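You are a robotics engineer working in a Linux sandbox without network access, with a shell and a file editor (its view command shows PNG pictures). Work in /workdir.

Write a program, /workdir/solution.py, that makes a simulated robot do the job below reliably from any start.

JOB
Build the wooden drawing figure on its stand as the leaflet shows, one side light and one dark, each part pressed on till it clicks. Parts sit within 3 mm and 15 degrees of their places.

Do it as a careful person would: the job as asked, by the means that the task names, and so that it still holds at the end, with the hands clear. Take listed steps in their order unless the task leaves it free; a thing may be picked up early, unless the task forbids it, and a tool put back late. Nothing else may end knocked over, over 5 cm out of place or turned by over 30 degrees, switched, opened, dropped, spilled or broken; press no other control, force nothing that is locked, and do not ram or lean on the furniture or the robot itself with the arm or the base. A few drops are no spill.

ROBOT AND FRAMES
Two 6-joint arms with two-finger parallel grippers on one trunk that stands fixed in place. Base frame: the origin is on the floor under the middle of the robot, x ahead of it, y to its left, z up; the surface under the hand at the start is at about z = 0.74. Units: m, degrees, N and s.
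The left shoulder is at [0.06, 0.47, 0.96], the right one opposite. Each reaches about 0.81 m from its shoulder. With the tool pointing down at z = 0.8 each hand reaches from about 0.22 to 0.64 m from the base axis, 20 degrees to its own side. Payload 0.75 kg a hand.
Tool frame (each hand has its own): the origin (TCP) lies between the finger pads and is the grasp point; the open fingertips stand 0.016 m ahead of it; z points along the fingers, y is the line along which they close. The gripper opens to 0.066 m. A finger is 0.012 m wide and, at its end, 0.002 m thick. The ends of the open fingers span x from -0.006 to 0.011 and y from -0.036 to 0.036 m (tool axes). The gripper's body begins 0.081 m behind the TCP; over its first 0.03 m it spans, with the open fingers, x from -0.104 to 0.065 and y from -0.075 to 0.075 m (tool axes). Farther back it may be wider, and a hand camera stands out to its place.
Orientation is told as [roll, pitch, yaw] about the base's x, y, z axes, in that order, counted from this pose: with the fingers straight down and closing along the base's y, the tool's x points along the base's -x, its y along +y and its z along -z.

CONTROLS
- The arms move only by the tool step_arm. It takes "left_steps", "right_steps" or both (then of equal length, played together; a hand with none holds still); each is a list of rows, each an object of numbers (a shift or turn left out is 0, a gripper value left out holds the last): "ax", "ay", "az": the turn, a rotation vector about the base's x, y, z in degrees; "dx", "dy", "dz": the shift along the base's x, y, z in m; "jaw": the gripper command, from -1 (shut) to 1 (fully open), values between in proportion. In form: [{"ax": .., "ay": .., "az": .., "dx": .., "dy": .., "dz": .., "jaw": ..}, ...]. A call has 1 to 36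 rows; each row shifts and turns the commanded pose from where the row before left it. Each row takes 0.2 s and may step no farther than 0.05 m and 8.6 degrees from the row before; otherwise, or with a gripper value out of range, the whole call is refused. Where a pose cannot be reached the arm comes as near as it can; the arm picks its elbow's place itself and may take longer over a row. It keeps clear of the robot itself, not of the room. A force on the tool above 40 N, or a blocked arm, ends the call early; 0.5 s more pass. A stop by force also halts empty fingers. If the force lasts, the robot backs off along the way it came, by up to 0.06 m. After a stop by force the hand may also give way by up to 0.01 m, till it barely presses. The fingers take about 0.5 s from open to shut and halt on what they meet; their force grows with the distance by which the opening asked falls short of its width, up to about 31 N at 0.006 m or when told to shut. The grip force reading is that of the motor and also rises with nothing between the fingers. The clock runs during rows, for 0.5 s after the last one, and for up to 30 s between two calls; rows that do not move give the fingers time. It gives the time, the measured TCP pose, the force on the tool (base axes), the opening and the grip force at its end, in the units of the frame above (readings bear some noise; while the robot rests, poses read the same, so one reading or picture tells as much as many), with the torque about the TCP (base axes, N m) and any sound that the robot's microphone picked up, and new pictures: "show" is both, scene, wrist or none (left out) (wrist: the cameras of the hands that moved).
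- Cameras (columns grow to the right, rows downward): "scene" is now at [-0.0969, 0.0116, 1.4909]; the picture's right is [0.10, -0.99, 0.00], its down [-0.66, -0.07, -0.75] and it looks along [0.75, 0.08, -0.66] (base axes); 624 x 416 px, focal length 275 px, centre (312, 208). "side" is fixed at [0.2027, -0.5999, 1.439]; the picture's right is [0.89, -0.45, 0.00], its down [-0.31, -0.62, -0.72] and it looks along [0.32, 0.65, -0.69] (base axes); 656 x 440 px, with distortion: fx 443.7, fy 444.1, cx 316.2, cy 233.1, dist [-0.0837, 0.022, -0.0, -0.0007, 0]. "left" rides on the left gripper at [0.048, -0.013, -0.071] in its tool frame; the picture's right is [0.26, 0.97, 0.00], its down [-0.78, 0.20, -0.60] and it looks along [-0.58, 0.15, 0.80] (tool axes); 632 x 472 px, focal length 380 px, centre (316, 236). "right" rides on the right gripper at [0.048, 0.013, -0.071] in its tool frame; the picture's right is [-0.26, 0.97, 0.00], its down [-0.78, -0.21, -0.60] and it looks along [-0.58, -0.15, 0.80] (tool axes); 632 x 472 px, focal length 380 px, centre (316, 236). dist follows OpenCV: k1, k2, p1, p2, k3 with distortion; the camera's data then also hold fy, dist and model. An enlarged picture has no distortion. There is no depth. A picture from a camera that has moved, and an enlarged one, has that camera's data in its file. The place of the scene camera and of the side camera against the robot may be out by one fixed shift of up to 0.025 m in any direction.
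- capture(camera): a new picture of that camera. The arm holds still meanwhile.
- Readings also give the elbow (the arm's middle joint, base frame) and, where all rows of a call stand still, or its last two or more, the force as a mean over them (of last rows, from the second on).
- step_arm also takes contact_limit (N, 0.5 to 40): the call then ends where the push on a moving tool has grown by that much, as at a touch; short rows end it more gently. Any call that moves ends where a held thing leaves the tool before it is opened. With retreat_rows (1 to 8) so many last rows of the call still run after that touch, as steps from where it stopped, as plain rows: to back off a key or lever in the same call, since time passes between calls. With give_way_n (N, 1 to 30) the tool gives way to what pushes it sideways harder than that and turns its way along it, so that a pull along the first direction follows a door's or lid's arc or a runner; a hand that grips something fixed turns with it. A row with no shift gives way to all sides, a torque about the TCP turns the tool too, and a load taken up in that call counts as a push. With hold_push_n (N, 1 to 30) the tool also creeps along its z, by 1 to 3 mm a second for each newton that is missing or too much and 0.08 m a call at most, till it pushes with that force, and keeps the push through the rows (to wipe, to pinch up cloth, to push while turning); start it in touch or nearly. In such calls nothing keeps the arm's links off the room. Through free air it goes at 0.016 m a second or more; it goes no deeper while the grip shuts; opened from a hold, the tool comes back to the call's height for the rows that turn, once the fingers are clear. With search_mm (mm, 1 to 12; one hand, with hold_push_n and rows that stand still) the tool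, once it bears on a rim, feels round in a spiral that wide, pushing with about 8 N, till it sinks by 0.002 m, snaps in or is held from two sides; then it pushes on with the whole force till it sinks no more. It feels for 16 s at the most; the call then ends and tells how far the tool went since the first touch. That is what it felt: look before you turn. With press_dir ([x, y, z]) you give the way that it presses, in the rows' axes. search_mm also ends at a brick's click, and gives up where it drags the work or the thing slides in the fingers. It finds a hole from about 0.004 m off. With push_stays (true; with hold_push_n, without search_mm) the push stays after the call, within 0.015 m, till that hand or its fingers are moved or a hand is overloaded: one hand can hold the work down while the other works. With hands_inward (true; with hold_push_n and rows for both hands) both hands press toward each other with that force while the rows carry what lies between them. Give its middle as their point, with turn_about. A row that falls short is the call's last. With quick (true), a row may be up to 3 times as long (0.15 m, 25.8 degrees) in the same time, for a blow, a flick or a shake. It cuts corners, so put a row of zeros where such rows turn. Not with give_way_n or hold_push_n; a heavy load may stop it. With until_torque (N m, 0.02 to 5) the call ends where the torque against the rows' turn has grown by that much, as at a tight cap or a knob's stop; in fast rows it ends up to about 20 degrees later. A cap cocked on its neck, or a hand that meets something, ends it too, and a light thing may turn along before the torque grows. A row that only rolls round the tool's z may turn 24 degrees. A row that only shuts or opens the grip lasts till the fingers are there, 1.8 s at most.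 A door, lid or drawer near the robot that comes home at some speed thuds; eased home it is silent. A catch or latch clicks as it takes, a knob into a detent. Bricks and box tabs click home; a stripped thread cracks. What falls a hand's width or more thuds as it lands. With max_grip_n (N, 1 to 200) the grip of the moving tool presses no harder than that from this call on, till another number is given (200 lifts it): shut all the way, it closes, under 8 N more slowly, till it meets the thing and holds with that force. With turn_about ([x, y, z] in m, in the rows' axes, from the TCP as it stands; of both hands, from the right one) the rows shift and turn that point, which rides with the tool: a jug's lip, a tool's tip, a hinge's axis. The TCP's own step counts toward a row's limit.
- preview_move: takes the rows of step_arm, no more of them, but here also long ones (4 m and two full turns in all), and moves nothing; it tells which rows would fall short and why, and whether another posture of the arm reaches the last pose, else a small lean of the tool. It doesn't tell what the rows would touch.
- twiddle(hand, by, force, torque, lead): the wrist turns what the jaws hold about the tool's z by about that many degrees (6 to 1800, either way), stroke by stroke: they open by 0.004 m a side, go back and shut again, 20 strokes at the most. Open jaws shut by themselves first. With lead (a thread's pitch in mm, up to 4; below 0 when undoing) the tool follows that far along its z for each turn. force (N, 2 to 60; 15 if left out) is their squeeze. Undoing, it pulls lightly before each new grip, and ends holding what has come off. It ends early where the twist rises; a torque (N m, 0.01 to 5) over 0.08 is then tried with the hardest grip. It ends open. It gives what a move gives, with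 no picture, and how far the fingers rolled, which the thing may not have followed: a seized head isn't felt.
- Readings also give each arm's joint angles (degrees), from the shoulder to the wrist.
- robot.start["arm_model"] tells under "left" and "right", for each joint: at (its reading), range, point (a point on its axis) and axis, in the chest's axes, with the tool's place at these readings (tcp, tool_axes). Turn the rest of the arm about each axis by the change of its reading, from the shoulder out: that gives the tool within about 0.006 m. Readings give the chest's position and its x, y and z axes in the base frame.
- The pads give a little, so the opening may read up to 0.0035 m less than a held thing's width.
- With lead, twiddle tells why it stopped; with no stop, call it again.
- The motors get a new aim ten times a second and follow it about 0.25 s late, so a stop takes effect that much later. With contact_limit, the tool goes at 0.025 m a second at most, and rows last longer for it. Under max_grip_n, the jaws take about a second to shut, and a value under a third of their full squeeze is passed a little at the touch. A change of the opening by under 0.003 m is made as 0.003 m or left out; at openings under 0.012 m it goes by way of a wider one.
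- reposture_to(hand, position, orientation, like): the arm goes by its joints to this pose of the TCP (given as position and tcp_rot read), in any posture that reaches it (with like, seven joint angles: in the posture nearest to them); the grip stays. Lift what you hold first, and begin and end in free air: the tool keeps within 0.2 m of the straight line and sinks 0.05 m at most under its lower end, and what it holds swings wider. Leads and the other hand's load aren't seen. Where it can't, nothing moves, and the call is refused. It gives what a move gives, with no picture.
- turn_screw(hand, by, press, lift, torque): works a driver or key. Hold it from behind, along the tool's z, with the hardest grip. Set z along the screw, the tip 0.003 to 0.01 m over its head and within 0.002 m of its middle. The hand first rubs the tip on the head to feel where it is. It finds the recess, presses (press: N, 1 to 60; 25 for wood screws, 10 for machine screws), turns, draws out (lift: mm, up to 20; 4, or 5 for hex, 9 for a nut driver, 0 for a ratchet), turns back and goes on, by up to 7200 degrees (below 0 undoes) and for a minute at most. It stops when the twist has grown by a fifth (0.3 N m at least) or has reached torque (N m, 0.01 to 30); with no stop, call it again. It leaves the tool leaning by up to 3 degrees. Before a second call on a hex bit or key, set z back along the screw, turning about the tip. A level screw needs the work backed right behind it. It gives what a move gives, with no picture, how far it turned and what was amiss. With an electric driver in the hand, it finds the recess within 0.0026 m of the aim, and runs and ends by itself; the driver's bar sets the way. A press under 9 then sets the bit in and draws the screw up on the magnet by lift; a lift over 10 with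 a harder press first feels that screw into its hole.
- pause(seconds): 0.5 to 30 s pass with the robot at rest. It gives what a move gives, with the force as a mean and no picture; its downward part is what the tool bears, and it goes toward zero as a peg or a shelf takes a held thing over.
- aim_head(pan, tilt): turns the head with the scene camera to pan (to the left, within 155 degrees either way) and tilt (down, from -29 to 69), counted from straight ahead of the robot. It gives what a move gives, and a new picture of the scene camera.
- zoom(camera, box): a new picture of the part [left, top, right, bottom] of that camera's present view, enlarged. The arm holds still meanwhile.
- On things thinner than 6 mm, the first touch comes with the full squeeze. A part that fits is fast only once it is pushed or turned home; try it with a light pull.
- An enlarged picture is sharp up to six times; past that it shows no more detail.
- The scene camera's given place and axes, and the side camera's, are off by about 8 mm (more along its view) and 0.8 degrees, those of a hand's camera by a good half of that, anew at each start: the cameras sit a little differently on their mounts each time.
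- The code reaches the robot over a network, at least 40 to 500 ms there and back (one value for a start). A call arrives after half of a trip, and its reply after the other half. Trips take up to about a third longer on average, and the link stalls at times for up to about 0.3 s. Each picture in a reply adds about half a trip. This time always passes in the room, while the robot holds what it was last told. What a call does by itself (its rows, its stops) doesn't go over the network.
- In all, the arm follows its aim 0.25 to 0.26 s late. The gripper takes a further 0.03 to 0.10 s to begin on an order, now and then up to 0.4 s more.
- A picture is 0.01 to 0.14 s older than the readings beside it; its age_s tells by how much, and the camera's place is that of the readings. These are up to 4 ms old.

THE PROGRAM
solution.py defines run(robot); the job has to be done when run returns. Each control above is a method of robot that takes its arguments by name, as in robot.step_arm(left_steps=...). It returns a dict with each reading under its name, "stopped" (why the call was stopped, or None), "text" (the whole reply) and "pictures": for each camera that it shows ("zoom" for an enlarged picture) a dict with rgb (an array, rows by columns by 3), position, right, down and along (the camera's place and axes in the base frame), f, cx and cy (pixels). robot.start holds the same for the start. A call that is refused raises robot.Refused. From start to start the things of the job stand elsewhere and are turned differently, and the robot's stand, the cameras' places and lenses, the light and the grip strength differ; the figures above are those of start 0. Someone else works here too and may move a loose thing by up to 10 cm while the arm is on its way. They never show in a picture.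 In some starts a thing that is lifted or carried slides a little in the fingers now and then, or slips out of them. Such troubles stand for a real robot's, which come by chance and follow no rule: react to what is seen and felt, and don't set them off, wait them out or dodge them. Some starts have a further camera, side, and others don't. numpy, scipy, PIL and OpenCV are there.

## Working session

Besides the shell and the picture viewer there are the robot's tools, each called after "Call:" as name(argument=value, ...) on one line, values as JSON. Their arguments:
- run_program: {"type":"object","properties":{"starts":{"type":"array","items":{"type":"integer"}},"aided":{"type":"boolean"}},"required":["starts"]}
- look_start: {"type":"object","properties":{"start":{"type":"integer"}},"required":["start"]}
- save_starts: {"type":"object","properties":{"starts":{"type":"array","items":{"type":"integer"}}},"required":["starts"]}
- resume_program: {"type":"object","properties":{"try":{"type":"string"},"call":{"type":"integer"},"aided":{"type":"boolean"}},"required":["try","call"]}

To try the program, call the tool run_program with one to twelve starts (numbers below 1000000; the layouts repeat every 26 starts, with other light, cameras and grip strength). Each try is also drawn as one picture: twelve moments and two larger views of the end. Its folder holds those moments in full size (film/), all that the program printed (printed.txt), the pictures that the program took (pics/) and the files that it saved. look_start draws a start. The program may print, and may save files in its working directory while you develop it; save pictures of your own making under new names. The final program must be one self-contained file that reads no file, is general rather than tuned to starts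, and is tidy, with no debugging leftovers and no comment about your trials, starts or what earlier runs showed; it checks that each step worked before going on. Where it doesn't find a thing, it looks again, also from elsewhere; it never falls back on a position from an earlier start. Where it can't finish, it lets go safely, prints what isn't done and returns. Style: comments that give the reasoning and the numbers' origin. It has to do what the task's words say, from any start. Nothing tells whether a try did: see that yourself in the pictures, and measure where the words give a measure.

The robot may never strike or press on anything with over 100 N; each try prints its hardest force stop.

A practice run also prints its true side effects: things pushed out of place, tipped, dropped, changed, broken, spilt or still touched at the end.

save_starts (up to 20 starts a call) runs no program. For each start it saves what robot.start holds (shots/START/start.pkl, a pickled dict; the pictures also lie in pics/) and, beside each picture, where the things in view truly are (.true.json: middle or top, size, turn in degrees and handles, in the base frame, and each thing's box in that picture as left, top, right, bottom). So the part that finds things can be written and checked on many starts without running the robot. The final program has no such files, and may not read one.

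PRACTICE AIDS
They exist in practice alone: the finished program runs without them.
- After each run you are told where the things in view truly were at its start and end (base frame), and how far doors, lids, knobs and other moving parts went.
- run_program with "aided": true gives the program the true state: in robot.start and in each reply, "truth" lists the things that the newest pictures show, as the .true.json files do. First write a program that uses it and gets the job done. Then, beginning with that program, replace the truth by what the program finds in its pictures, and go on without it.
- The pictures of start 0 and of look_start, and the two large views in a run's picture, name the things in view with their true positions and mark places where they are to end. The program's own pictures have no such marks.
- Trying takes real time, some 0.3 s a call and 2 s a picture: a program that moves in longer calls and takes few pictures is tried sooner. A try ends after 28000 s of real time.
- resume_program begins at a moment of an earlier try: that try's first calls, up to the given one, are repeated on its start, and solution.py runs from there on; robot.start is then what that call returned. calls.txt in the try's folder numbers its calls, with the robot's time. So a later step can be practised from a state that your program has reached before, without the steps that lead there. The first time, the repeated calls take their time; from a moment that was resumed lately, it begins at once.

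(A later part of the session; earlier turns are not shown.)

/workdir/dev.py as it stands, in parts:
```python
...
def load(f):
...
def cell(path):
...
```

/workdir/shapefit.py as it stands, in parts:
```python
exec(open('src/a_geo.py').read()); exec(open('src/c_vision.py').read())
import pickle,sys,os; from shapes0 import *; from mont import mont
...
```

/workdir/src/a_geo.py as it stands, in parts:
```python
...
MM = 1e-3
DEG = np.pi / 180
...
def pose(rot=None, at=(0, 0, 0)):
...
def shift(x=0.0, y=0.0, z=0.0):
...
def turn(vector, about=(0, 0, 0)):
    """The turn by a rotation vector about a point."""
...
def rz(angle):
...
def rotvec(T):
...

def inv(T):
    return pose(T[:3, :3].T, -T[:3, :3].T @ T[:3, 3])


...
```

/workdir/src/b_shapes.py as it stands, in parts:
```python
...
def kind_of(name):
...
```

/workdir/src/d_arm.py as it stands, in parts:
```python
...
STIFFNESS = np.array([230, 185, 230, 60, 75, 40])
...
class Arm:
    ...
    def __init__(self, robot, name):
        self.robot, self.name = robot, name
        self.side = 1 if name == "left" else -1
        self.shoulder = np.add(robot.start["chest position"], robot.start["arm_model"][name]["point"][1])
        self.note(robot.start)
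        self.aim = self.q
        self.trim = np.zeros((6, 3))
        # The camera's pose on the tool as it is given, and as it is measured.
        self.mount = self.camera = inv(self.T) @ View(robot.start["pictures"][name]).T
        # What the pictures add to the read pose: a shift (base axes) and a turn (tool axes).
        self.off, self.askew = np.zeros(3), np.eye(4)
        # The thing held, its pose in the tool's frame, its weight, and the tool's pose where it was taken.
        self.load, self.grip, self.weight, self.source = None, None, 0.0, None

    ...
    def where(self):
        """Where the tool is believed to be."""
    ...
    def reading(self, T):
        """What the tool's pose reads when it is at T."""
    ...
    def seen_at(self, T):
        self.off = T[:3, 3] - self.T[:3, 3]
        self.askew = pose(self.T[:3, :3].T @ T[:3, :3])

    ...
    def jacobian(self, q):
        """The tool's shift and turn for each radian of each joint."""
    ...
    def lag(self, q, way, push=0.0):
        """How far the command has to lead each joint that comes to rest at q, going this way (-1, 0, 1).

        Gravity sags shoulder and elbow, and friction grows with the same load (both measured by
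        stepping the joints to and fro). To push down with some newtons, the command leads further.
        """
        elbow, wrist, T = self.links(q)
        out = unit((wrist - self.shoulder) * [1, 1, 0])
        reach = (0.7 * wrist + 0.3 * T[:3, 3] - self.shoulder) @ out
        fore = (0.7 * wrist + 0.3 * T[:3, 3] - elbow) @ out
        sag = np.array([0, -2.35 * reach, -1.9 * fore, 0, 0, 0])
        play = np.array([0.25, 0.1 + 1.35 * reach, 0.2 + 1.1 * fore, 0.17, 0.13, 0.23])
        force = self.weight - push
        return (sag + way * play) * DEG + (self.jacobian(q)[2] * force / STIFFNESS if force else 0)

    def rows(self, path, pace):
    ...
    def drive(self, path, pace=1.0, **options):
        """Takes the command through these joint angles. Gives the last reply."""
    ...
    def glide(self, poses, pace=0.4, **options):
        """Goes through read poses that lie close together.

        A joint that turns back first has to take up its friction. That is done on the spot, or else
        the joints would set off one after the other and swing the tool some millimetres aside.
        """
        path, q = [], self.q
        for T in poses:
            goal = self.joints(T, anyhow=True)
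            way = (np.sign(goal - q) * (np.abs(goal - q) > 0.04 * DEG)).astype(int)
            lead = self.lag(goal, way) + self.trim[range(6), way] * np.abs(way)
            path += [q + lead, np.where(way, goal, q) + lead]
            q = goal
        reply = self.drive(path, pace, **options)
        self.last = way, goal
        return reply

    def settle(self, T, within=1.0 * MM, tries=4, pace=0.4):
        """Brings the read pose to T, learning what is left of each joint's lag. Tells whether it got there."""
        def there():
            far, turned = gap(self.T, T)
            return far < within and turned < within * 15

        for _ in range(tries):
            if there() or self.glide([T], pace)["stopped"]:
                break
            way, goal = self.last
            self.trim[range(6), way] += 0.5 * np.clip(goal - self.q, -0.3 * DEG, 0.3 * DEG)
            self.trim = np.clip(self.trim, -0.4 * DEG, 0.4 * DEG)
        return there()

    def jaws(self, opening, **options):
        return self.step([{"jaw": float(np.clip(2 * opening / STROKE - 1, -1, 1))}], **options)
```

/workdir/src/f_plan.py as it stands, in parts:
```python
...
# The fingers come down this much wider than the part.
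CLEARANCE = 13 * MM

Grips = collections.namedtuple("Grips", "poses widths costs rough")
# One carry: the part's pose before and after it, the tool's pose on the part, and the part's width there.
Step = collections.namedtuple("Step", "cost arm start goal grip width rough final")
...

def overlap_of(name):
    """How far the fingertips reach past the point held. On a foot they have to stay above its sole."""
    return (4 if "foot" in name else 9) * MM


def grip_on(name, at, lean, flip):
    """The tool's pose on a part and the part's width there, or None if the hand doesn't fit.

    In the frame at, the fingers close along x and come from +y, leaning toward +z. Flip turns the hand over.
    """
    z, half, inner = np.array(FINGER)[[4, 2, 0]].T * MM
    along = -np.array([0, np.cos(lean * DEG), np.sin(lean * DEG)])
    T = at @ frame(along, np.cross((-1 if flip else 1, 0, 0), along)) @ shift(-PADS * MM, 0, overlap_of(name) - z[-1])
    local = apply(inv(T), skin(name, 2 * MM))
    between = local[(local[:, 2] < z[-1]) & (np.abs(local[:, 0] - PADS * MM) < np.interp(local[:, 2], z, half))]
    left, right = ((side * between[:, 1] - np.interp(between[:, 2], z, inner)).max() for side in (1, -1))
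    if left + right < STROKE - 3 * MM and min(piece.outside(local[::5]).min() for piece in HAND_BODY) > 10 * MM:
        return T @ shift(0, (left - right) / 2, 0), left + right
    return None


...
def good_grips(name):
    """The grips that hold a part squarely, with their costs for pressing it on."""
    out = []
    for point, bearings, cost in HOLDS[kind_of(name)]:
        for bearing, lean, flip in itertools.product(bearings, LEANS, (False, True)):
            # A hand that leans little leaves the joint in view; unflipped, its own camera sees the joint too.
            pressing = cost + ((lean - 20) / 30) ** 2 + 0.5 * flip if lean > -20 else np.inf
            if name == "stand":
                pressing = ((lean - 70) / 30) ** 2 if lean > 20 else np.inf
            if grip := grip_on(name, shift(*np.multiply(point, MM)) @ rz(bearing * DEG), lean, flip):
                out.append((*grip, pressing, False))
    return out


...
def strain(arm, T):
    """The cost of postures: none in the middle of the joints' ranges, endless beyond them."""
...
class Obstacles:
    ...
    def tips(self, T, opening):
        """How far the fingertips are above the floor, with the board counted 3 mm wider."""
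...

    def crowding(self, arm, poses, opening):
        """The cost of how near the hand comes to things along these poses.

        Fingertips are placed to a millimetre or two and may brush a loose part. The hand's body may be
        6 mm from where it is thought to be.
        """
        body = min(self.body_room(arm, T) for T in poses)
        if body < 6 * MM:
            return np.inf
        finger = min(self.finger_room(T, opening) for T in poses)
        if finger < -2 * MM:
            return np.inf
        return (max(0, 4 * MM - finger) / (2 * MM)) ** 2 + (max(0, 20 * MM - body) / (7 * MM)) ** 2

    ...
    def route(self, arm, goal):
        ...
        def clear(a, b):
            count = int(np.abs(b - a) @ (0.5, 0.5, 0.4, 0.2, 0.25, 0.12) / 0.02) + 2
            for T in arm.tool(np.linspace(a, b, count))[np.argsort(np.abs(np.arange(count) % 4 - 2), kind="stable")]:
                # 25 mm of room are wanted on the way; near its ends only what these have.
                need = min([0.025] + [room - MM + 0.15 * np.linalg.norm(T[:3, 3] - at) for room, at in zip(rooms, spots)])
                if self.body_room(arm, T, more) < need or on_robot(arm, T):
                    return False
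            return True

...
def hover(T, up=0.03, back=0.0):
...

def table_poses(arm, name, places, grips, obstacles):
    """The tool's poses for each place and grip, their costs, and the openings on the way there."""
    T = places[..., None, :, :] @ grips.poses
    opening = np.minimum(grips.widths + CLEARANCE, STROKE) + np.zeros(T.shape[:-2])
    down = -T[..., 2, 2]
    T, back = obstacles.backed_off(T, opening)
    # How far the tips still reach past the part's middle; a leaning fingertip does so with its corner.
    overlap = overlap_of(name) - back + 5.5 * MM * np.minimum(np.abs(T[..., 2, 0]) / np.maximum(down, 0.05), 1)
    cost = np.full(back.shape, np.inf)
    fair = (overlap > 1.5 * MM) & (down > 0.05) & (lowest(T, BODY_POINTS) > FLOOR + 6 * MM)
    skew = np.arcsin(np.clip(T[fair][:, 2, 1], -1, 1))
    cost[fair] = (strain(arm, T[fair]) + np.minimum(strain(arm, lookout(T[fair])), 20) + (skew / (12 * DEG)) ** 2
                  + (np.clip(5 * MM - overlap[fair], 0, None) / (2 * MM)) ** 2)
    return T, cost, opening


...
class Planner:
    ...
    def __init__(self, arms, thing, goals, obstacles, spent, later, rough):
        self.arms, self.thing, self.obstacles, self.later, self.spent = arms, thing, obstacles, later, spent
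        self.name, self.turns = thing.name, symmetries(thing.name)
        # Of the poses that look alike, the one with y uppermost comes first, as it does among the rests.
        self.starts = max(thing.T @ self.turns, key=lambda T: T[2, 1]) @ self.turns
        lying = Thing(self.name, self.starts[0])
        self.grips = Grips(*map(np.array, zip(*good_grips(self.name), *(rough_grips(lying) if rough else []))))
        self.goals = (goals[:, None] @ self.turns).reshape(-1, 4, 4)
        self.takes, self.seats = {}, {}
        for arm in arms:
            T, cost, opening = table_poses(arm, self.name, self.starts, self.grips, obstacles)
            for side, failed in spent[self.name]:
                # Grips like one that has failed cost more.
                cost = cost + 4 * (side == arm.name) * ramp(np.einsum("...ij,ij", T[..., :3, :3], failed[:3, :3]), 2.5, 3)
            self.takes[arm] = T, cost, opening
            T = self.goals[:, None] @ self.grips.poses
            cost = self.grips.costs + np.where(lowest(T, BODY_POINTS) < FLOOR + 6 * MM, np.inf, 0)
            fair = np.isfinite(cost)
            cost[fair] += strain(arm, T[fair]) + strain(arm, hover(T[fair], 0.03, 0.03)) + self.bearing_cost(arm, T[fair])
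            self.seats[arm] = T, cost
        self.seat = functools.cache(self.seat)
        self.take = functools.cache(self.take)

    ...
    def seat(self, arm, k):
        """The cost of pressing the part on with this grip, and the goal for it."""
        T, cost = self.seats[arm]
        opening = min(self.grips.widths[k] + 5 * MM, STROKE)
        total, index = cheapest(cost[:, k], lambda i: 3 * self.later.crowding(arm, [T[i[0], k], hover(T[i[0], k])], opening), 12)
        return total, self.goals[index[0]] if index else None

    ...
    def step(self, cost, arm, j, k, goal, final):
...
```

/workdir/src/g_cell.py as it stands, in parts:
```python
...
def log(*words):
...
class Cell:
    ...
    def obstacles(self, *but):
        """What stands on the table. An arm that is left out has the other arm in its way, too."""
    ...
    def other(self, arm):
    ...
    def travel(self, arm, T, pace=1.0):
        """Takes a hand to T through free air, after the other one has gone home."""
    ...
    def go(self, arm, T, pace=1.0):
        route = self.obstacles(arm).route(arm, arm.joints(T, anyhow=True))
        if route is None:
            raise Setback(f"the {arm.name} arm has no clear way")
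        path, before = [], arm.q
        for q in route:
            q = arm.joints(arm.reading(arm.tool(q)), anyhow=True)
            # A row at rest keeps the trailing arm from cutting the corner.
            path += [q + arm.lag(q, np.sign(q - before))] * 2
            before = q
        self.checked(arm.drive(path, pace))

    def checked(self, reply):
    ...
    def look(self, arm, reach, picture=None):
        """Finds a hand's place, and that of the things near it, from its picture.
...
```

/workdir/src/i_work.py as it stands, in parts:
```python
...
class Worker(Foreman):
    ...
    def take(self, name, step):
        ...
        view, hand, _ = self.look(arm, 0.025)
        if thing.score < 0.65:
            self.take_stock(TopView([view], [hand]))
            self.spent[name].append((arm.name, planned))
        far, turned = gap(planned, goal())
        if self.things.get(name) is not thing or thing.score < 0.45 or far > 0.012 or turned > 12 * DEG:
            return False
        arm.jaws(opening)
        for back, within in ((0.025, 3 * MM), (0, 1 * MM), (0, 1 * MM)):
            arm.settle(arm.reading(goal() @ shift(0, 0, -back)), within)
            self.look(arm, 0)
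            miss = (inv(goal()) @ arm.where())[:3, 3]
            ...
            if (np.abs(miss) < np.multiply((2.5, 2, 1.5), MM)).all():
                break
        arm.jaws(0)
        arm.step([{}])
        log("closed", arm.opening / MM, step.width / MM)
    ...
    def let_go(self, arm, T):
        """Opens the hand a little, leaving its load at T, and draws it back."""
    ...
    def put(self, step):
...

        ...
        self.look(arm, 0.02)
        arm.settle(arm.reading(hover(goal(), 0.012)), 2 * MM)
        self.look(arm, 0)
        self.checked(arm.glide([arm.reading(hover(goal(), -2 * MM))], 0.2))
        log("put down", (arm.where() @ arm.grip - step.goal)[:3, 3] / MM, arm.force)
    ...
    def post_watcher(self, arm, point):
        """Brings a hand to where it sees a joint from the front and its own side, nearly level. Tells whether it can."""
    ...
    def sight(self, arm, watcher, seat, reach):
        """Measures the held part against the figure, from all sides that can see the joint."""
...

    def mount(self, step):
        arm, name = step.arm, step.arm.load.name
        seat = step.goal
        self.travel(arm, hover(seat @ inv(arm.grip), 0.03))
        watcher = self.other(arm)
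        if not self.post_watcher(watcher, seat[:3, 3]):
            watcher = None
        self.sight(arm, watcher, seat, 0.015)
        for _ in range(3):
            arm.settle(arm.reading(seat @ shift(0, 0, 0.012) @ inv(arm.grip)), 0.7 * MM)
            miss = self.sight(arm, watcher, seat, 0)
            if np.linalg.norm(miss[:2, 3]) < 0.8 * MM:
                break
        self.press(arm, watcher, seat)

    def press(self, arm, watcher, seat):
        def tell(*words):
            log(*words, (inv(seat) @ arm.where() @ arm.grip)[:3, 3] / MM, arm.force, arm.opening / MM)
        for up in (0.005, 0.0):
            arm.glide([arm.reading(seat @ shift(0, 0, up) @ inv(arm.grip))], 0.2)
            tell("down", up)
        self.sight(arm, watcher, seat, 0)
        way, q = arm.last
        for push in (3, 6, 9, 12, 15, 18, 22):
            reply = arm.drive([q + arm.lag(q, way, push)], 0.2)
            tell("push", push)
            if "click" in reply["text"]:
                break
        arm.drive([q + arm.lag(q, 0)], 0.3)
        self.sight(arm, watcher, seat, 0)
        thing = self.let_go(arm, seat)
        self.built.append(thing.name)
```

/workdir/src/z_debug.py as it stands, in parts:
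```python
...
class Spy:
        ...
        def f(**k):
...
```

```bash
cd /workdir && cat > t3.py <<'E'
from dev import *
d=pickle.load(open('runs/021_start4/data.pkl','rb'))
np.set_printoptions(formatter={'float':lambda x:'%5.2f'%x})
for n,lean,dd,q0,way,goal,aim,q,sag,play,err in d[:32]:
    print(n[0],lean,str(dd).ljust(11),'want',(goal-q0)/DEG,'miss',(q-goal)/DEG,'err',err)
print()
for s in (4,7,16):
    d=pickle.load(open(f'runs/021_start{s}/data.pkl','rb'))
    for k in range(0,len(d),16):
        g=d[k:k+16]; out=[]
        for j in range(6):
            r={w:[(e[6][j]-e[7][j])/DEG for e in g if e[4][j]==w and (e[7][j]-e[3][j])*w>.06*DEG] for w in (1,-1)}
            m=lambda w:(np.mean(r[w]) if r[w] else np.nan)
            out.append('%5.2f/%5.2f(%.2f)'%(m(1)-(g[4][8][j]+g[4][9][j])/DEG,m(-1)-(g[4][8][j]-g[4][9][j])/DEG,np.sqrt(np.mean([(x-m(w))**2 for w in r for x in r[w]] or [0]))))
        print(s,g[0][0][0],g[0][1],' '.join(out))
E
export OMP_NUM_THREADS=1; python3 t3.py
```

```text
l 46 (0, 0, 20)  want [ 0.05  0.28  1.50  1.81 -3.11 -3.12] miss [-0.03  0.14 -0.07 -0.37  0.19  0.15] err [ 0.20  0.90 -1.80]
l 46 (0, 0, 14)  want [ 0.03  0.13  0.79  0.83 -0.93 -0.96] miss [-0.04  0.16 -0.15 -0.19  0.15 -0.00] err [ 0.50  0.40 -1.10]
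l 46 (0, 0, 9)   want [ 0.04  0.08  0.73  0.57 -0.75 -0.67] miss [-0.02  0.10  0.03 -0.22 -0.15  0.18] err [ 0.80  0.50 -1.50]
l 46 (0, 0, 5)   want [ 0.02  0.10  0.42  0.53 -0.32 -0.73] miss [-0.03 -0.07  0.27 -0.32 -0.23  0.05] err [ 0.40  1.30 -1.50]
l 46 (0, 0, 0)   want [ 0.03  0.34  0.26  0.72 -0.36 -0.74] miss [-0.01 -0.08  0.08 -0.39  0.01  0.01] err [ 0.10  1.00 -0.40]
l 46 (2, 0, 0)   want [-0.13  0.40 -0.61  0.31  0.24  0.05] miss [ 0.04  0.21 -0.31 -0.34  0.32  0.28] err [-0.10 -0.10 -1.00]
l 46 (4, 0, 0)   want [-0.18  0.11 -0.24  0.26 -0.07 -0.21] miss [ 0.11 -0.07  0.21 -0.23 -0.22  0.13] err [-0.60  0.00 -1.00]
l 46 (2, 0, 0)   want [ 0.03 -0.26  0.33  0.30 -0.03 -0.20] miss [-0.05 -0.06  0.08 -0.38 -0.02  0.10] err [ 0.50  1.30 -0.60]
l 46 (0, 0, 0)   want [ 0.19 -0.26  0.45  0.45 -0.23 -0.17] miss [-0.04  0.06 -0.01 -0.32  0.08 -0.08] err [ 0.30  0.90 -1.20]
l 46 (0, 2, 0)   want [-0.15 -0.30  0.41  0.45 -0.07 -0.22] miss [ 0.02  0.12 -0.08 -0.20  0.08  0.04] err [ 0.00  0.10 -1.10]
l 46 (0, 4, 0)   want [-0.21 -0.36  0.47  0.33 -0.07 -0.34] miss [-0.00 -0.03  0.22 -0.02 -0.11 -0.10] err [-0.30  0.50 -1.10]
l 46 (0, 2, 0)   want [ 0.19  0.26 -0.61 -0.10  0.10  0.40] miss [-0.16 -0.08  0.39 -0.16 -0.03 -0.19] err [ 0.20  2.30 -2.00]
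l 46 (0, 0, 0)   want [ 0.35  0.32 -0.78  0.04  0.02  0.49] miss [-0.04 -0.04  0.12 -0.32  0.02  0.04] err [ 0.10  1.20 -1.00]
l 46 (0, 0, 5)   want [ 0.04 -0.23 -0.66 -0.09  0.56  0.65] miss [ 0.09  0.06 -0.11 -0.76  0.13  0.47] err [-0.10  0.70 -1.40]
l 46 (0, 0, 10)  want [-0.09 -0.32 -0.45  0.37  0.47  0.22] miss [ 0.13 -0.04  0.15 -0.52 -0.23  0.33] err [-0.20  0.30 -1.40]
l 46 (0, 0, 15)  want [-0.13 -0.20 -0.73  0.14  0.84  0.34] miss [ 0.10  0.00  0.10 -0.51 -0.17  0.37] err [ 0.00  0.40 -1.50]
l 20 (0, 0, 20)  want [-0.35 -0.41  1.71  3.56 -0.52 -4.76] miss [-0.10  0.21 -0.24 -0.58  0.07  0.22] err [ 1.00  0.60 -1.80]
l 20 (0, 0, 14)  want [ 0.10  0.26  0.72  1.36 -0.18 -1.44] miss [-0.07  0.15 -0.05 -0.35 -0.34  0.16] err [ 1.70  0.70 -2.20]
l 20 (0, 0, 9)   want [ 0.07  0.26  0.44  0.99  0.25 -1.17] miss [-0.07 -0.02  0.14 -0.19 -0.28 -0.31] err [ 0.90  1.00 -1.50]
l 20 (0, 0, 5)   want [ 0.07  0.35  0.15  0.71  0.22 -0.50] miss [-0.09 -0.02  0.12 -0.17 -0.03 -0.24] err [ 0.30  1.00 -1.10]
l 20 (0, 0, 0)   want [ 0.09  0.44  0.23  0.81 -0.04 -0.76] miss [-0.07  0.13 -0.02 -0.20  0.03 -0.29] err [ 0.40  0.50 -1.60]
l 20 (2, 0, 0)   want [-0.08  0.15 -0.45 -0.02  0.12  0.53] miss [ 0.03  0.22 -0.33 -0.72  0.21  0.42] err [-0.50 -0.40 -1.50]
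l 20 (4, 0, 0)   want [-0.18  0.06 -0.15  0.51 -0.07 -0.18] miss [ 0.09  0.07  0.15 -0.27 -0.23  0.03] err [-0.60  0.00 -2.60]
l 20 (2, 0, 0)   want [ 0.05 -0.35  0.32  0.49  0.08 -0.27] miss [-0.17 -0.01  0.25 -0.09  0.01 -0.53] err [ 0.50  1.70 -1.70]
l 20 (0, 0, 0)   want [ 0.32 -0.27  0.22  0.31 -0.16  0.29] miss [-0.14 -0.08  0.16 -0.30 -0.10 -0.13] err [ 0.70  1.60 -1.10]
l 20 (0, 2, 0)   want [-0.06 -0.12  0.17  0.33  0.28 -0.06] miss [ 0.05 -0.00 -0.18 -0.51 -0.09  0.10] err [ 0.00 -0.20 -0.10]
l 20 (0, 4, 0)   want [-0.26 -0.19  0.51  0.54  0.27 -0.29] miss [ 0.01  0.16 -0.48 -0.64 -0.03  0.34] err [ 1.00 -0.50  0.00]
l 20 (0, 2, 0)   want [ 0.20  0.03  0.15  0.61 -0.14 -0.15] miss [-0.18 -0.16  0.19 -0.56 -0.24 -0.04] err [ 1.10  2.20 -1.20]
l 20 (0, 0, 0)   want [ 0.39  0.36 -0.52  0.52  0.07  0.24] miss [-0.15 -0.08  0.22 -0.45  0.03 -0.22] err [ 0.00  1.80 -1.70]
l 20 (0, 0, 5)   want [ 0.15 -0.35 -0.57 -0.19  0.04  1.22] miss [-0.09 -0.18  0.17 -0.59 -0.23 -0.03] err [ 0.40  1.60 -1.00]
l 20 (0, 0, 10)  want [ 0.09 -0.23 -0.54 -0.05  0.30  1.04] miss [ 0.02 -0.17  0.01 -0.73 -0.19  0.28] err [-0.20  0.70 -0.30]
l 20 (0, 0, 15)  want [-0.02 -0.23 -0.40  0.08  0.28  0.73] miss [ 0.01  0.10 -0.05 -0.30  0.19 -0.05] err [-0.70  0.00 -1.20]

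4 l 46 -0.00/-0.04(0.05) -0.06/-0.02(0.09) -0.04/-0.06(0.17)  0.25/ 0.46(0.17) -0.00/ 0.04(0.17) -0.22/-0.05(0.15)
4 l 20  0.09/ 0.00(0.08) -0.07/ 0.02(0.12) -0.07/-0.01(0.17)  0.29/ 0.66(0.14) -0.01/ 0.17(0.13) -0.10/ 0.13(0.23)
4 l 80  0.03/ 0.01(0.09) -0.01/ 0.05(0.10)  0.08/ 0.05(0.10)  0.09/ 0.21(0.17) -0.23/-0.09(0.13) -0.05/-0.13(0.20)
4 l 60  0.04/-0.08(0.05) -0.06/-0.22(0.08)  0.16/ 0.13(0.13)  0.20/ 0.45(0.12) -0.15/-0.18(0.11) -0.18/-0.15(0.13)
4 r 46  0.08/-0.05(0.06) -0.11/ 0.08(0.08) -0.05/ 0.01(0.25)  0.39/ 0.47(0.16) -0.11/ 0.06(0.20) -0.02/-0.19(0.18)
4 r 20  0.06/-0.21(0.06)  0.02/-0.01(0.09) -0.08/-0.11(0.15)  0.28/ 0.37(0.25)  0.10/ 0.33(0.15) -0.06/-0.14(0.24)
4 r 80  0.08/-0.12(0.11)  0.04/-0.04(0.11) -0.01/-0.15(0.18) -0.04/ 0.06(0.09)  0.05/-0.10(0.15)  0.09/ 0.07(0.19)
4 r 60  0.18/-0.09(0.03) -0.16/-0.31(0.07)  0.06/ 0.24(0.16)  0.21/ 0.32(0.09) -0.36/ 0.00(0.08) -0.09/ 0.01(0.15)
7 l 46  0.03/-0.08(0.06) -0.13/-0.12(0.08)  0.05/ 0.23(0.28)  0.19/ 0.17(0.21) -0.37/-0.14(0.19)  0.05/ 0.07(0.21)
7 l 20 -0.00/-0.08(0.06) -0.10/ 0.07(0.15) -0.09/ 0.02(0.30)  0.49/ 0.18(0.38)  0.02/ 0.21(0.15)  0.33/-0.15(0.42)
7 l 80  0.01/ 0.00(0.11) -0.11/-0.02(0.08)  0.06/-0.04(0.14) -0.07/ 0.25(0.10) -0.07/ 0.09(0.10) -0.00/ 0.01(0.13)
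7 l 60 -0.06/-0.10(0.09) -0.26/-0.05(0.11) -0.07/ 0.20(0.24)  0.21/ 0.19(0.19) -0.10/ 0.02(0.21) -0.09/-0.13(0.21)
7 r 46  0.08/ 0.05(0.08) -0.12/-0.17(0.10)  0.21/ 0.16(0.23)  0.25/ 0.49(0.28) -0.23/-0.28(0.14) -0.22/-0.21(0.24)
7 r 20 -0.11/-0.02(0.09) -0.06/-0.02(0.14)  0.10/ 0.21(0.22)  0.40/ 0.58(0.36)  0.02/ 0.25(0.11) -0.24/-0.19(0.30)
7 r 80 -0.12/-0.01(0.10)  0.04/ 0.11(0.13) -0.01/-0.12(0.17)  0.03/ 0.05(0.10)  0.06/-0.18(0.15) -0.13/ 0.03(0.12)
7 r 60 -0.14/ 0.02(0.05) -0.02/-0.08(0.10) -0.02/-0.03(0.17)  0.18/  nan(0.06)  0.10/-0.09(0.16)  0.02/-0.22(0.14)
16 l 46  0.03/-0.05(0.02) -0.06/-0.13(0.11)  0.02/-0.07(0.14)  0.25/ 0.53(0.11)  0.07/ 0.02(0.11)  0.03/-0.09(0.20)
16 l 20  0.00/-0.02(0.05)  0.03/-0.03(0.07) -0.04/-0.01(0.16)  0.45/ 0.28(0.24)  0.04/ 0.15(0.11)  0.06/-0.26(0.30)
16 l 80  0.01/-0.07(0.09)  0.03/ 0.07(0.13) -0.18/ 0.15(0.10)  0.01/ 0.19(0.15) -0.18/ 0.10(0.06) -0.11/-0.02(0.12)
16 l 60  0.01/-0.03(0.05) -0.18/-0.11(0.11) -0.03/ 0.08(0.17)  0.16/ 0.43(0.11) -0.07/ 0.02(0.18) -0.18/ 0.04(0.12)
16 r 46  0.07/-0.02(0.02) -0.01/ 0.01(0.09) -0.06/ 0.03(0.15)  0.31/ 0.56(0.18) -0.12/-0.07(0.15)  0.08/-0.15(0.22)
16 r 20  0.06/-0.02(0.04) -0.05/-0.01(0.13) -0.12/ 0.06(0.17)  0.25/ 0.26(0.16) -0.03/ 0.17(0.06)  0.15/ 0.03(0.27)
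16 r 80  0.01/-0.03(0.11)  0.01/-0.03(0.09)  0.07/ 0.03(0.12)  0.17/ 0.19(0.14) -0.17/-0.11(0.17)  0.05/-0.13(0.14)
16 r 60 -0.05/-0.03(0.02) -0.01/-0.01(0.12) -0.20/-0.12(0.20)  0.18/ 0.06(0.11)  0.06/ 0.11(0.17)  0.15/ 0.01(0.19)
```

```bash
cd /workdir && cat > t3.py <<'E'
from dev import *
c=cell('states/start4/state.pkl'); A={a.name:a for a in c.arms}
D=[e for s in (4,7,16) for e in pickle.load(open(f'runs/021_start{s}/data.pkl','rb'))]
for j in range(6):
    X=[];Y=[]
    for n,lean,dd,q0,way,goal,aim,q,sag,play,err in D:
        if way[j] and (q[j]-q0[j])*way[j]>.06*DEG and abs(goal[j]-q0[j])>.25*DEG:
            J=A[n].jacobian(q)[2,j]
            X.append([1,way[j],J,abs(J)*way[j]]); Y.append((aim[j]-q[j]-sag[j]-way[j]*play[j])/DEG)
    X=np.array(X);Y=np.array(Y); w=np.linalg.lstsq(X,Y,rcond=None)[0]
    print(j,len(Y),w,'rms',np.sqrt((Y**2).mean()).round(3),(Y-X@w).std().round(3),'J',X[:,2].min().round(2),X[:,2].max().round(2))
E
export OMP_NUM_THREADS=1; python3 t3.py
```

```text
0 62 [-0.01  0.09  0.    0.  ] rms 0.132 0.088 J 0.0 0.0
1 248 [ 0.14 -0.03  0.35  0.07] rms 0.14 0.13 J -0.57 -0.37
2 274 [ 0.    0.09 -0.04 -0.24] rms 0.207 0.206 J -0.38 -0.25
3 173 [ 0.09 -0.06  2.07  0.43] rms 0.373 0.213 J 0.02 0.14
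4 203 [-0.01  0.03  2.26 -0.96] rms 0.202 0.187 J -0.05 0.06
5 229 [-0.05  0.08  0.    0.  ] rms 0.278 0.26 J 0.0 0.0
```

```bash
cd /workdir && python3 mont.py v/a.png 3 0.7 runs/020_start16/d00[3-8].jpg runs/020_start4/d03[56].jpg runs/020_start4/d04[0-2].jpg
```

```text
(no output)
```

View /workdir/v/a.png

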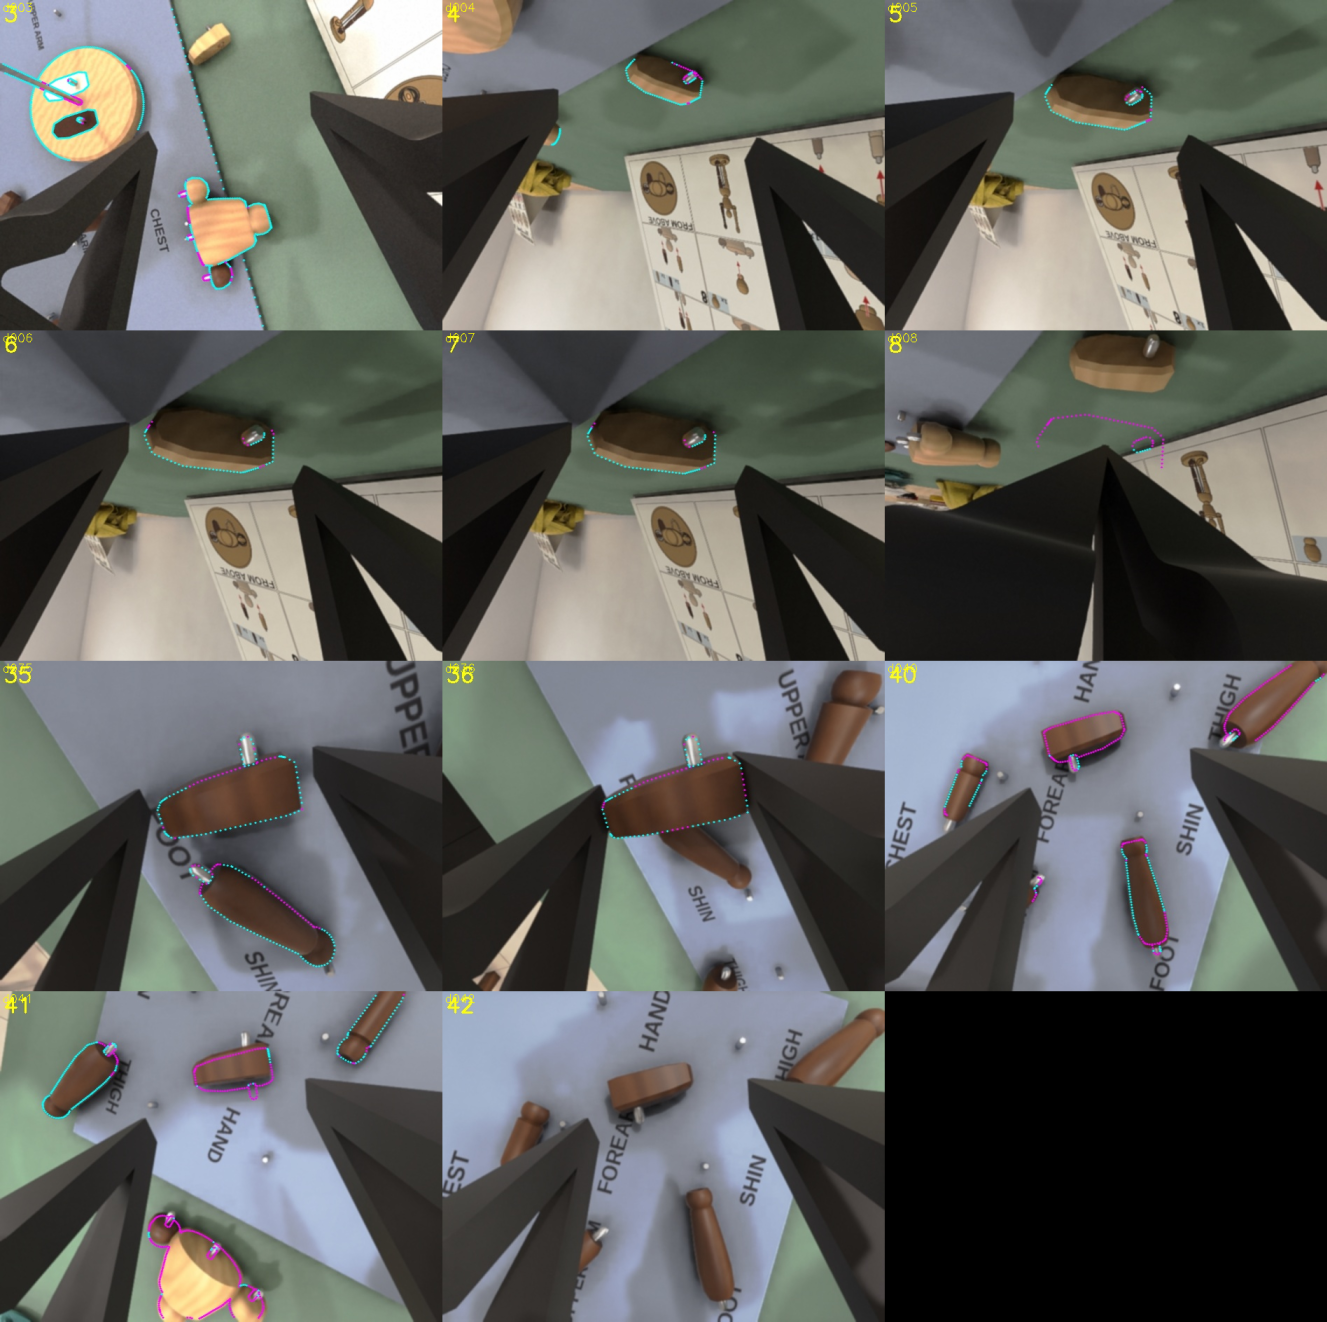

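```bash
cd /workdir && python3 - <<'E'
p='src/d_arm.py'; s=open(p).read()
s=s.replace("        self.trim = np.zeros((6, 3))\n","")
s=s.replace("self.askew = pose(self.T[:3, :3].T @ T[:3, :3])","self.askew = turn(rotvec(inv(self.T) @ T))")
s=s.replace('''        sag = np.array([0, -2.35 * reach, -1.9 * fore, 0, 0, 0])
        play = np.array([0.25, 0.1 + 1.35 * reach, 0.2 + 1.1 * fore, 0.17, 0.13, 0.23])
        force = self.weight - push
        return (sag + way * play) * DEG + (self.jacobian(q)[2] * force / STIFFNESS if force else 0)
''','''        levers = self.jacobian(q)[2]
        sag = np.array([0, -2.35 * reach, -1.9 * fore, 2.8 * levers[3], 2.3 * levers[4], 0])
        play = np.array([0.3, 0.1 + 1.35 * reach, 0.2 + 1.1 * fore, 0.16, 0.14, 0.28])
        return (sag + way * play) * DEG + levers * (self.weight - push) / STIFFNESS
''')
s=s.replace("lead = self.lag(goal, way) + self.trim[range(6), way] * np.abs(way)","lead = self.lag(goal, way)")
a=s.index('    def settle('); b=s.index('    def jaws(')
s=s[:a]+'''    def reach(self, T, pace=0.4, **options):
        """Takes the tool to T, where it is believed to be, making up for the misses of the last such moves.

        Each call scatters by about 0.4 mm, so only half of a miss is taken for a steady one.
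        """
        T = self.reading(T)
        reply = self.glide([shift(*self.bias) @ T], pace, **options)
        self.miss = self.T[:3, 3] - T[:3, 3]
        self.bias = np.clip(self.bias - 0.5 * self.miss, -1.5 * MM, 1.5 * MM)
        return reply

'''+s[b:]
s=s.replace("        self.aim = self.q\n        # The camera","        self.aim, self.bias = self.q, np.zeros(3)\n        # The camera")
open(p,'w').write(s)

p='src/a_geo.py'; s=open(p).read()
s=s.replace('''def inv(T):
    return pose(T[:3, :3].T, -T[:3, :3].T @ T[:3, 3])
''','''inv = np.linalg.inv
''').replace("inv = np.linalg.inv\n",'''def inv(T):
    return np.linalg.inv(T)
''')
open(p,'w').write(s)

p='src/g_cell.py'; s=open(p).read()
s=s.replace("        self.checked(arm.drive(path, pace))","        arm.bias = np.zeros(3)\n        self.checked(arm.drive(path, pace))")
open(p,'w').write(s)

p='src/f_plan.py'; s=open(p).read()
a=s.index('def overlap_of'); b=s.index('def grip_on')
s=s[:a]+s[b:]
s=s.replace('def grip_on(name, at, lean, flip):','def grip_on(name, at, lean, flip, overlap=OVERLAP):').replace("overlap_of(name) - z[-1]","overlap - z[-1]")
s=s.replace('CLEARANCE = 13 * MM\n','CLEARANCE = 13 * MM\n# How far the fingertips reach past the point held. A foot is pressed on with less, to keep them above its sole.\nOVERLAP, SHORT_OVERLAP = 9 * MM, 4.5 * MM\n')
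s=s.replace('"poses widths costs rough"','"poses widths overlaps costs rough"')
s=s.replace("return T @ shift(0, (left - right) / 2, 0), left + right","return T @ shift(0, (left - right) / 2, 0), left + right, overlap")
s=s.replace('''            if grip := grip_on(name, shift(*np.multiply(point, MM)) @ rz(bearing * DEG), lean, flip):
                out.append((*grip, pressing, False))
''','''            for overlap, cost_on in [(OVERLAP, np.inf), (SHORT_OVERLAP, pressing)] if "foot" in name else [(OVERLAP, pressing)]:
                if grip := grip_on(name, shift(*np.multiply(point, MM)) @ rz(bearing * DEG), lean, flip, overlap):
                    out.append((*grip, cost_on, False))
''')
s=s.replace('''    # How far the tips still reach past the part's middle; a leaning fingertip does so with its corner.
    overlap = overlap_of(name) - back + 5.5 * MM * np.minimum(np.abs(T[..., 2, 0]) / np.maximum(down, 0.05), 1)
''','''    # How far the tips still reach past the part's middle. Along a slim part, a leaning fingertip's corner counts, too.
    corner = np.where(grips.rough | (kind_of(name) in ("foot", "head")), 2 * MM, 5 * MM)
    overlap = grips.overlaps - back + corner * np.minimum(np.abs(T[..., 2, 0]) / np.maximum(down, 0.05), 1)
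''')
s=s.replace("(np.clip(5 * MM - overlap[fair], 0, None) / (2 * MM)) ** 2","(np.clip(5.5 * MM - overlap[fair], 0, None) / (1.2 * MM)) ** 2")
s=s.replace("def crowding(self, arm, poses, opening):","def crowding(self, arm, poses, opening, least=6 * MM):").replace("        if body < 6 * MM:","        if body < least:")
s=s.replace("lambda i: 3 * self.later.crowding(arm, [T[i[0], k], hover(T[i[0], k])], opening), 12)","lambda i: 2 * self.later.crowding(arm, [T[i[0], k], entry(T[i[0], k])], opening, 12 * MM), 12)")
s=s.replace("strain(arm, hover(T[fair], 0.03, 0.03))","strain(arm, entry(T[fair]))")
s=s.replace('''def table_poses(''','''def entry(T):
    """The pose from which a part is brought to its seat: clear of the figure, even if the arm is a centimetre off."""
    return hover(T, 0.028, 0.02)


def table_poses(''')
s=s.replace("room - MM + 0.15 * np.linalg.norm(T[:3, 3] - at) for room","room - 2 * MM + 0.15 * max(0, np.linalg.norm(T[:3, 3] - at) - 0.06) for room")
open(p,'w').write(s)

p='src/i_work.py'; s=open(p).read()
a=s.index('        for back, within in'); b=s.index('        arm.jaws(0)')
s=s[:a]+'''        for back in (0.03, 0.012, 0, 0, 0):
            self.checked(arm.reach(goal() @ shift(0, 0, -back)))
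            if back != 0.012:
                self.look(arm, 0)
            miss = (inv(goal()) @ arm.where())[:3, 3]
            log("miss", miss / MM, rotvec(inv(goal()) @ arm.where()) / DEG, "tips", self.obstacles().tips(arm.where(), arm.opening) / MM, arm.bias / MM)
            if (np.abs(miss) < np.multiply((2.5, 2.5, 1.5), MM)).all():
                break
'''+s[b:]
s=s.replace('''        arm.settle(arm.reading(hover(goal(), 0.012)), 2 * MM)
        self.look(arm, 0)
        self.checked(arm.glide([arm.reading(hover(goal(), -2 * MM))], 0.2))''','''        self.checked(arm.reach(hover(goal(), 0.012)))
        self.look(arm, 0)
        self.checked(arm.reach(hover(goal(), -2 * MM), 0.2))''')
a=s.index('    def mount(')
s=s[:a]+'''    def mount(self, step):
        arm, seat = step.arm, step.goal
        self.travel(arm, entry(seat @ inv(arm.grip)))
        watcher = self.other(arm)
        if not self.post_watcher(watcher, seat[:3, 3]):
            watcher = None
        self.sight(arm, watcher, seat, 0.015)

        def lower(height, **options):
            reply = arm.reach(seat @ shift(0, 0, height) @ inv(arm.grip), 0.25, **options)
            miss = (inv(seat) @ arm.where() @ arm.grip)[:3, 3]
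            log("lower", height / MM, miss / MM, arm.force, arm.bias / MM)
            return miss
        for _ in range(3):
            lower(0.026)
            lower(0.020)
            self.sight(arm, watcher, seat, 0)
            lower(0.015)
            lower(0.0105)
            miss = self.sight(arm, watcher, seat, 0)
            if np.linalg.norm(miss[:2, 3]) < 1.5 * MM:
                break
        lower(0.005)
        lower(0.0)
        self.press(arm, watcher, seat)

    def press(self, arm, watcher, seat):
        def tell(*words):
            log(*words, (inv(seat) @ arm.where() @ arm.grip)[:3, 3] / MM, arm.force, arm.opening / MM)
        self.sight(arm, watcher, seat, 0)
        way, q = arm.last
        for push in (3, 6, 9, 12, 15, 18, 22):
            reply = arm.drive([q + arm.lag(q, way, push)], 0.2)
            tell("push", push)
            if "click" in reply["text"]:
                break
        arm.drive([q + arm.lag(q, 0)], 0.3)
        self.sight(arm, watcher, seat, 0)
        thing = self.let_go(arm, seat)
        self.built.append(thing.name)
'''
open(p,'w').write(s)
E
grep -n "overlap_of\|settle" src/*.py; ./build.sh e8.py; export OMP_NUM_THREADS=1 OPENBLAS_NUM_THREADS=1; (python3 t1.py 1 4 & python3 t1.py 7 16; wait)
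```

```text
7 18s [ 0.46 -0.08] 19 lifo:r13>(0.35,-0.21,l) lifo:r12 dafo:r9 Hhi:l10>(0.40,0.26,lR) lish:l0 dash:r1 lith:l0 dath:r1 hi:l4 ch:r21>(0.38,-0.20,u) ch:r2 he:l0 liupar:r3 daupar:r0 lifo:l0 dafo:r0 liha:l16>(0.39,0.25,lR) liha:l2 daha:r7
16 16s [0.46 0.03] 18 lifo:l10>(0.37,0.17,lR) lifo:l4 dafo:r15>(0.46,-0.19,u) dafo:r8 Hch:r9>(0.47,-0.35,u) lish:l0 dash:r1 lith:l0 dath:r0 hi:l9 ch:r2 he:l0 liupar:l0 daupar:r0 lifo:l1 dafo:r0 liha:l3 daha:r11
1 34s [0.46 0.02] 22 daupar:r1>(0.41,-0.18,l) lifo:r17>(0.39,-0.33,lR) lifo:r11 dafo:r6>(0.47,-0.20,l) dafo:r5 Hch:r27>(0.41,-0.32,l) lish:l2>(0.41,0.26,l) lish:l0 dash:r0 lith:l0 dath:r0 hi:l2 ch:r10>(0.47,-0.35,u) ch:r2 he:l0 liupar:l0 daupar:r0 lifo:l0 dafo:r1 liha:l9>(0.39,0.24,lR) liha:l2 daha:r9
4 19s [0.46 0.07] 19 lifo:l9>(0.37,0.21,u) lifo:l5 dafo:r6>(0.42,-0.14,l) dafo:r5 Hliupar:r8>(0.42,-0.17,l) lish:l0 dash:r0 lith:l0 dath:r0 hi:l9 ch:r2 he:l0 liupar:l3 daupar:r1 lifo:l0 dafo:r1 liha:l9 daha:l19>(0.39,0.23,lR) daha:l4
```

Call:
run_program(starts=[4,7,16])

```text
start 4: the program ran to its end; ended at 149 s after 82 calls; force stops 0; side effects: none; picture: runs/022_start4/film.png
truly, at the start (base frame, m): weighted figure stand middle [0.462, 0.07, 0.83], turned -90.0 degrees; light foot middle [0.348, 0.091, 0.758], turned -30.0 degrees; light shin middle [0.276, 0.313, 0.749], turned 112.0 degrees; light thigh middle [0.461, 0.21, 0.759], turned 131.0 degrees; dark foot middle [0.364, -0.023, 0.758], turned -10.0 degrees; dark shin middle [0.358, -0.073, 0.757], turned 19.0 degrees; dark thigh middle [0.324, -0.189, 0.759], turned 162.0 degrees; hips middle [0.562, 0.096, 0.764], turned 89.0 degrees; chest middle [0.442, -0.283, 0.755], turned 171.0 degrees; head middle [0.527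, 0.29, 0.772], turned -90.0 degrees; light upper arm middle [0.587, 0.017, 0.748], turned -50.0 degrees; light forearm middle [0.412, 0.322, 0.755], turned -14.0 degrees; light hand middle [0.349, 0.346, 0.755], turned 24.0 degrees; dark upper arm middle [0.428, -0.046, 0.757], turned -46.0 degrees; dark forearm middle [0.467, -0.099, 0.755], turned -2.0 degrees; dark hand middle [0.61, 0.095, 0.746], turned 132.0 degrees
truly, at the end (base frame, m): weighted figure stand middle [0.462, 0.07, 0.83], turned -90.0 degrees; light foot middle [0.451, 0.089, 0.782], turned -89.0 degrees; light shin middle [0.276, 0.313, 0.749], turned 112.0 degrees; light thigh middle [0.461, 0.209, 0.759], turned 131.0 degrees; dark foot middle [0.364, -0.023, 0.758], turned -10.0 degrees; dark shin middle [0.358, -0.073, 0.757], turned 19.0 degrees; dark thigh middle [0.324, -0.189, 0.759], turned 162.0 degrees; hips middle [0.562, 0.096, 0.764], turned 89.0 degrees; chest middle [0.442, -0.283, 0.755], turned 171.0 degrees; head middle [0.527, 0.29, 0.772], turned -90.0 degrees; light upper arm middle [0.587, 0.017, 0.748], turned -50.0 degrees; light forearm middle [0.412, 0.322, 0.755], turned -14.0 degrees; light hand middle [0.349, 0.346, 0.755], turned 24.0 degrees; dark upper arm middle [0.428, -0.046, 0.757], turned -46.0 degrees; dark forearm middle [0.467, -0.099, 0.755], turned -2.0 degrees; dark hand middle [0.61, 0.095, 0.746], turned 132.0 degrees
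setback no hand can take the dark foot

start 7: the program ran to its end; ended at 396 s after 266 calls; force stops 0; side effects: none; picture: runs/022_start7/film.png
truly, at the start (base frame, m): weighted figure stand middle [0.462, -0.08, 0.83], turned -90.0 degrees; light foot middle [0.595, -0.125, 0.749], turned -37.0 degrees; light shin middle [0.44, 0.14, 0.757], turned -41.0 degrees; light thigh middle [0.344, 0.2, 0.759], turned 99.0 degrees; dark foot middle [0.34, -0.303, 0.758], turned 46.0 degrees; dark shin middle [0.457, -0.318, 0.757], turned -88.0 degrees; dark thigh middle [0.624, -0.265, 0.75], turned -148.0 degrees; hips middle [0.555, -0.022, 0.764], turned -96.0 degrees; chest middle [0.326, -0.438, 0.755], turned 173.0 degrees; head middle [0.527, 0.14, 0.772], turned -90.0 degrees; light upper arm middle [0.274, -0.191, 0.748], turned 173.0 degrees; light forearm middle [0.52, 0.19, 0.755], turned -11.0 degrees; light hand middle [0.606, 0.147, 0.746], turned -54.0 degrees; dark upper arm middle [0.464, -0.209, 0.757], turned 180.0 degrees; dark forearm middle [0.396, -0.306, 0.755], turned 60.0 degrees; dark hand middle [0.491, -0.348, 0.755], turned 151.0 degrees
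truly, at the end (base frame, m): weighted figure stand middle [0.477, -0.057, 0.83], turned -94.0 degrees; light foot middle [0.464, -0.064, 0.785], turned -115.0 degrees; light shin middle [0.38, -0.02, 0.757], turned -179.0 degrees; light thigh middle [0.344, 0.201, 0.759], turned 99.0 degrees; dark foot middle [0.458, -0.099, 0.781], turned -104.0 degrees; dark shin middle [0.457, -0.318, 0.757], turned -88.0 degrees; dark thigh middle [0.624, -0.265, 0.75], turned -148.0 degrees; hips middle [0.554, -0.022, 0.764], turned -96.0 degrees; chest middle [0.326, -0.438, 0.755], turned 173.0 degrees; head middle [0.527, 0.141, 0.772], turned -90.0 degrees; light upper arm middle [0.274, -0.191, 0.748], turned 173.0 degrees; light forearm middle [0.52, 0.19, 0.755], turned -11.0 degrees; light hand middle [0.606, 0.147, 0.746], turned -54.0 degrees; dark upper arm middle [0.464, -0.209, 0.757], turned 180.0 degrees; dark forearm middle [0.396, -0.306, 0.755], turned 59.0 degrees; dark hand middle [0.491, -0.348, 0.755], turned 151.0 degrees

start 16: the program ran to its end; ended at 123 s after 34 calls; force stops 0; side effects: figure light foot is still touched; picture: runs/022_start16/film.png
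truly, at the start (base frame, m): weighted figure stand middle [0.461, 0.027, 0.83], turned -95.0 degrees; light foot middle [0.59, 0.042, 0.749], turned 13.0 degrees; light shin middle [0.42, 0.231, 0.757], turned 115.0 degrees; light thigh middle [0.382, 0.318, 0.759], turned 79.0 degrees; dark foot middle [0.347, -0.043, 0.758], turned -140.0 degrees; dark shin middle [0.357, -0.161, 0.757], turned 99.0 degrees; dark thigh middle [0.347, -0.244, 0.759], turned 50.0 degrees; hips middle [0.311, 0.098, 0.759], turned -165.0 degrees; chest middle [0.547, -0.128, 0.763], turned -97.0 degrees; head middle [0.545, 0.241, 0.772], turned -95.0 degrees; light upper arm middle [0.423, 0.352, 0.748], turned 117.0 degrees; light forearm middle [0.574, 0.305, 0.755], turned 36.0 degrees; light hand middle [0.532, 0.312, 0.755], turned -100.0 degrees; dark upper arm middle [0.439, -0.081, 0.777], turned -95.0 degrees; dark forearm middle [0.401, -0.073, 0.755], turned 0.0 degrees; dark hand middle [0.486, -0.231, 0.755], turned 140.0 degrees
truly, at the end (base frame, m): weighted figure stand middle [0.462, 0.027, 0.83], turned -96.0 degrees; light foot middle [0.57, 0.076, 0.95], turned -141.0 degrees; light shin middle [0.42, 0.23, 0.757], turned 115.0 degrees; light thigh middle [0.383, 0.318, 0.759], turned 79.0 degrees; dark foot middle [0.347, -0.043, 0.758], turned -140.0 degrees; dark shin middle [0.357, -0.162, 0.757], turned 99.0 degrees; dark thigh middle [0.347, -0.244, 0.759], turned 50.0 degrees; hips middle [0.311, 0.098, 0.759], turned -166.0 degrees; chest middle [0.547, -0.128, 0.763], turned -97.0 degrees; head middle [0.545, 0.24, 0.772], turned -95.0 degrees; light upper arm middle [0.423, 0.352, 0.748], turned 117.0 degrees; light forearm middle [0.574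, 0.305, 0.755], turned 36.0 degrees; light hand middle [0.533, 0.312, 0.755], turned -100.0 degrees; dark upper arm middle [0.439, -0.081, 0.777], turned -95.0 degrees; dark forearm middle [0.401, -0.073, 0.755], turned 0.0 degrees; dark hand middle [0.486, -0.232, 0.755], turned 140.0 degrees
setback a move was stopped: out of reach
```

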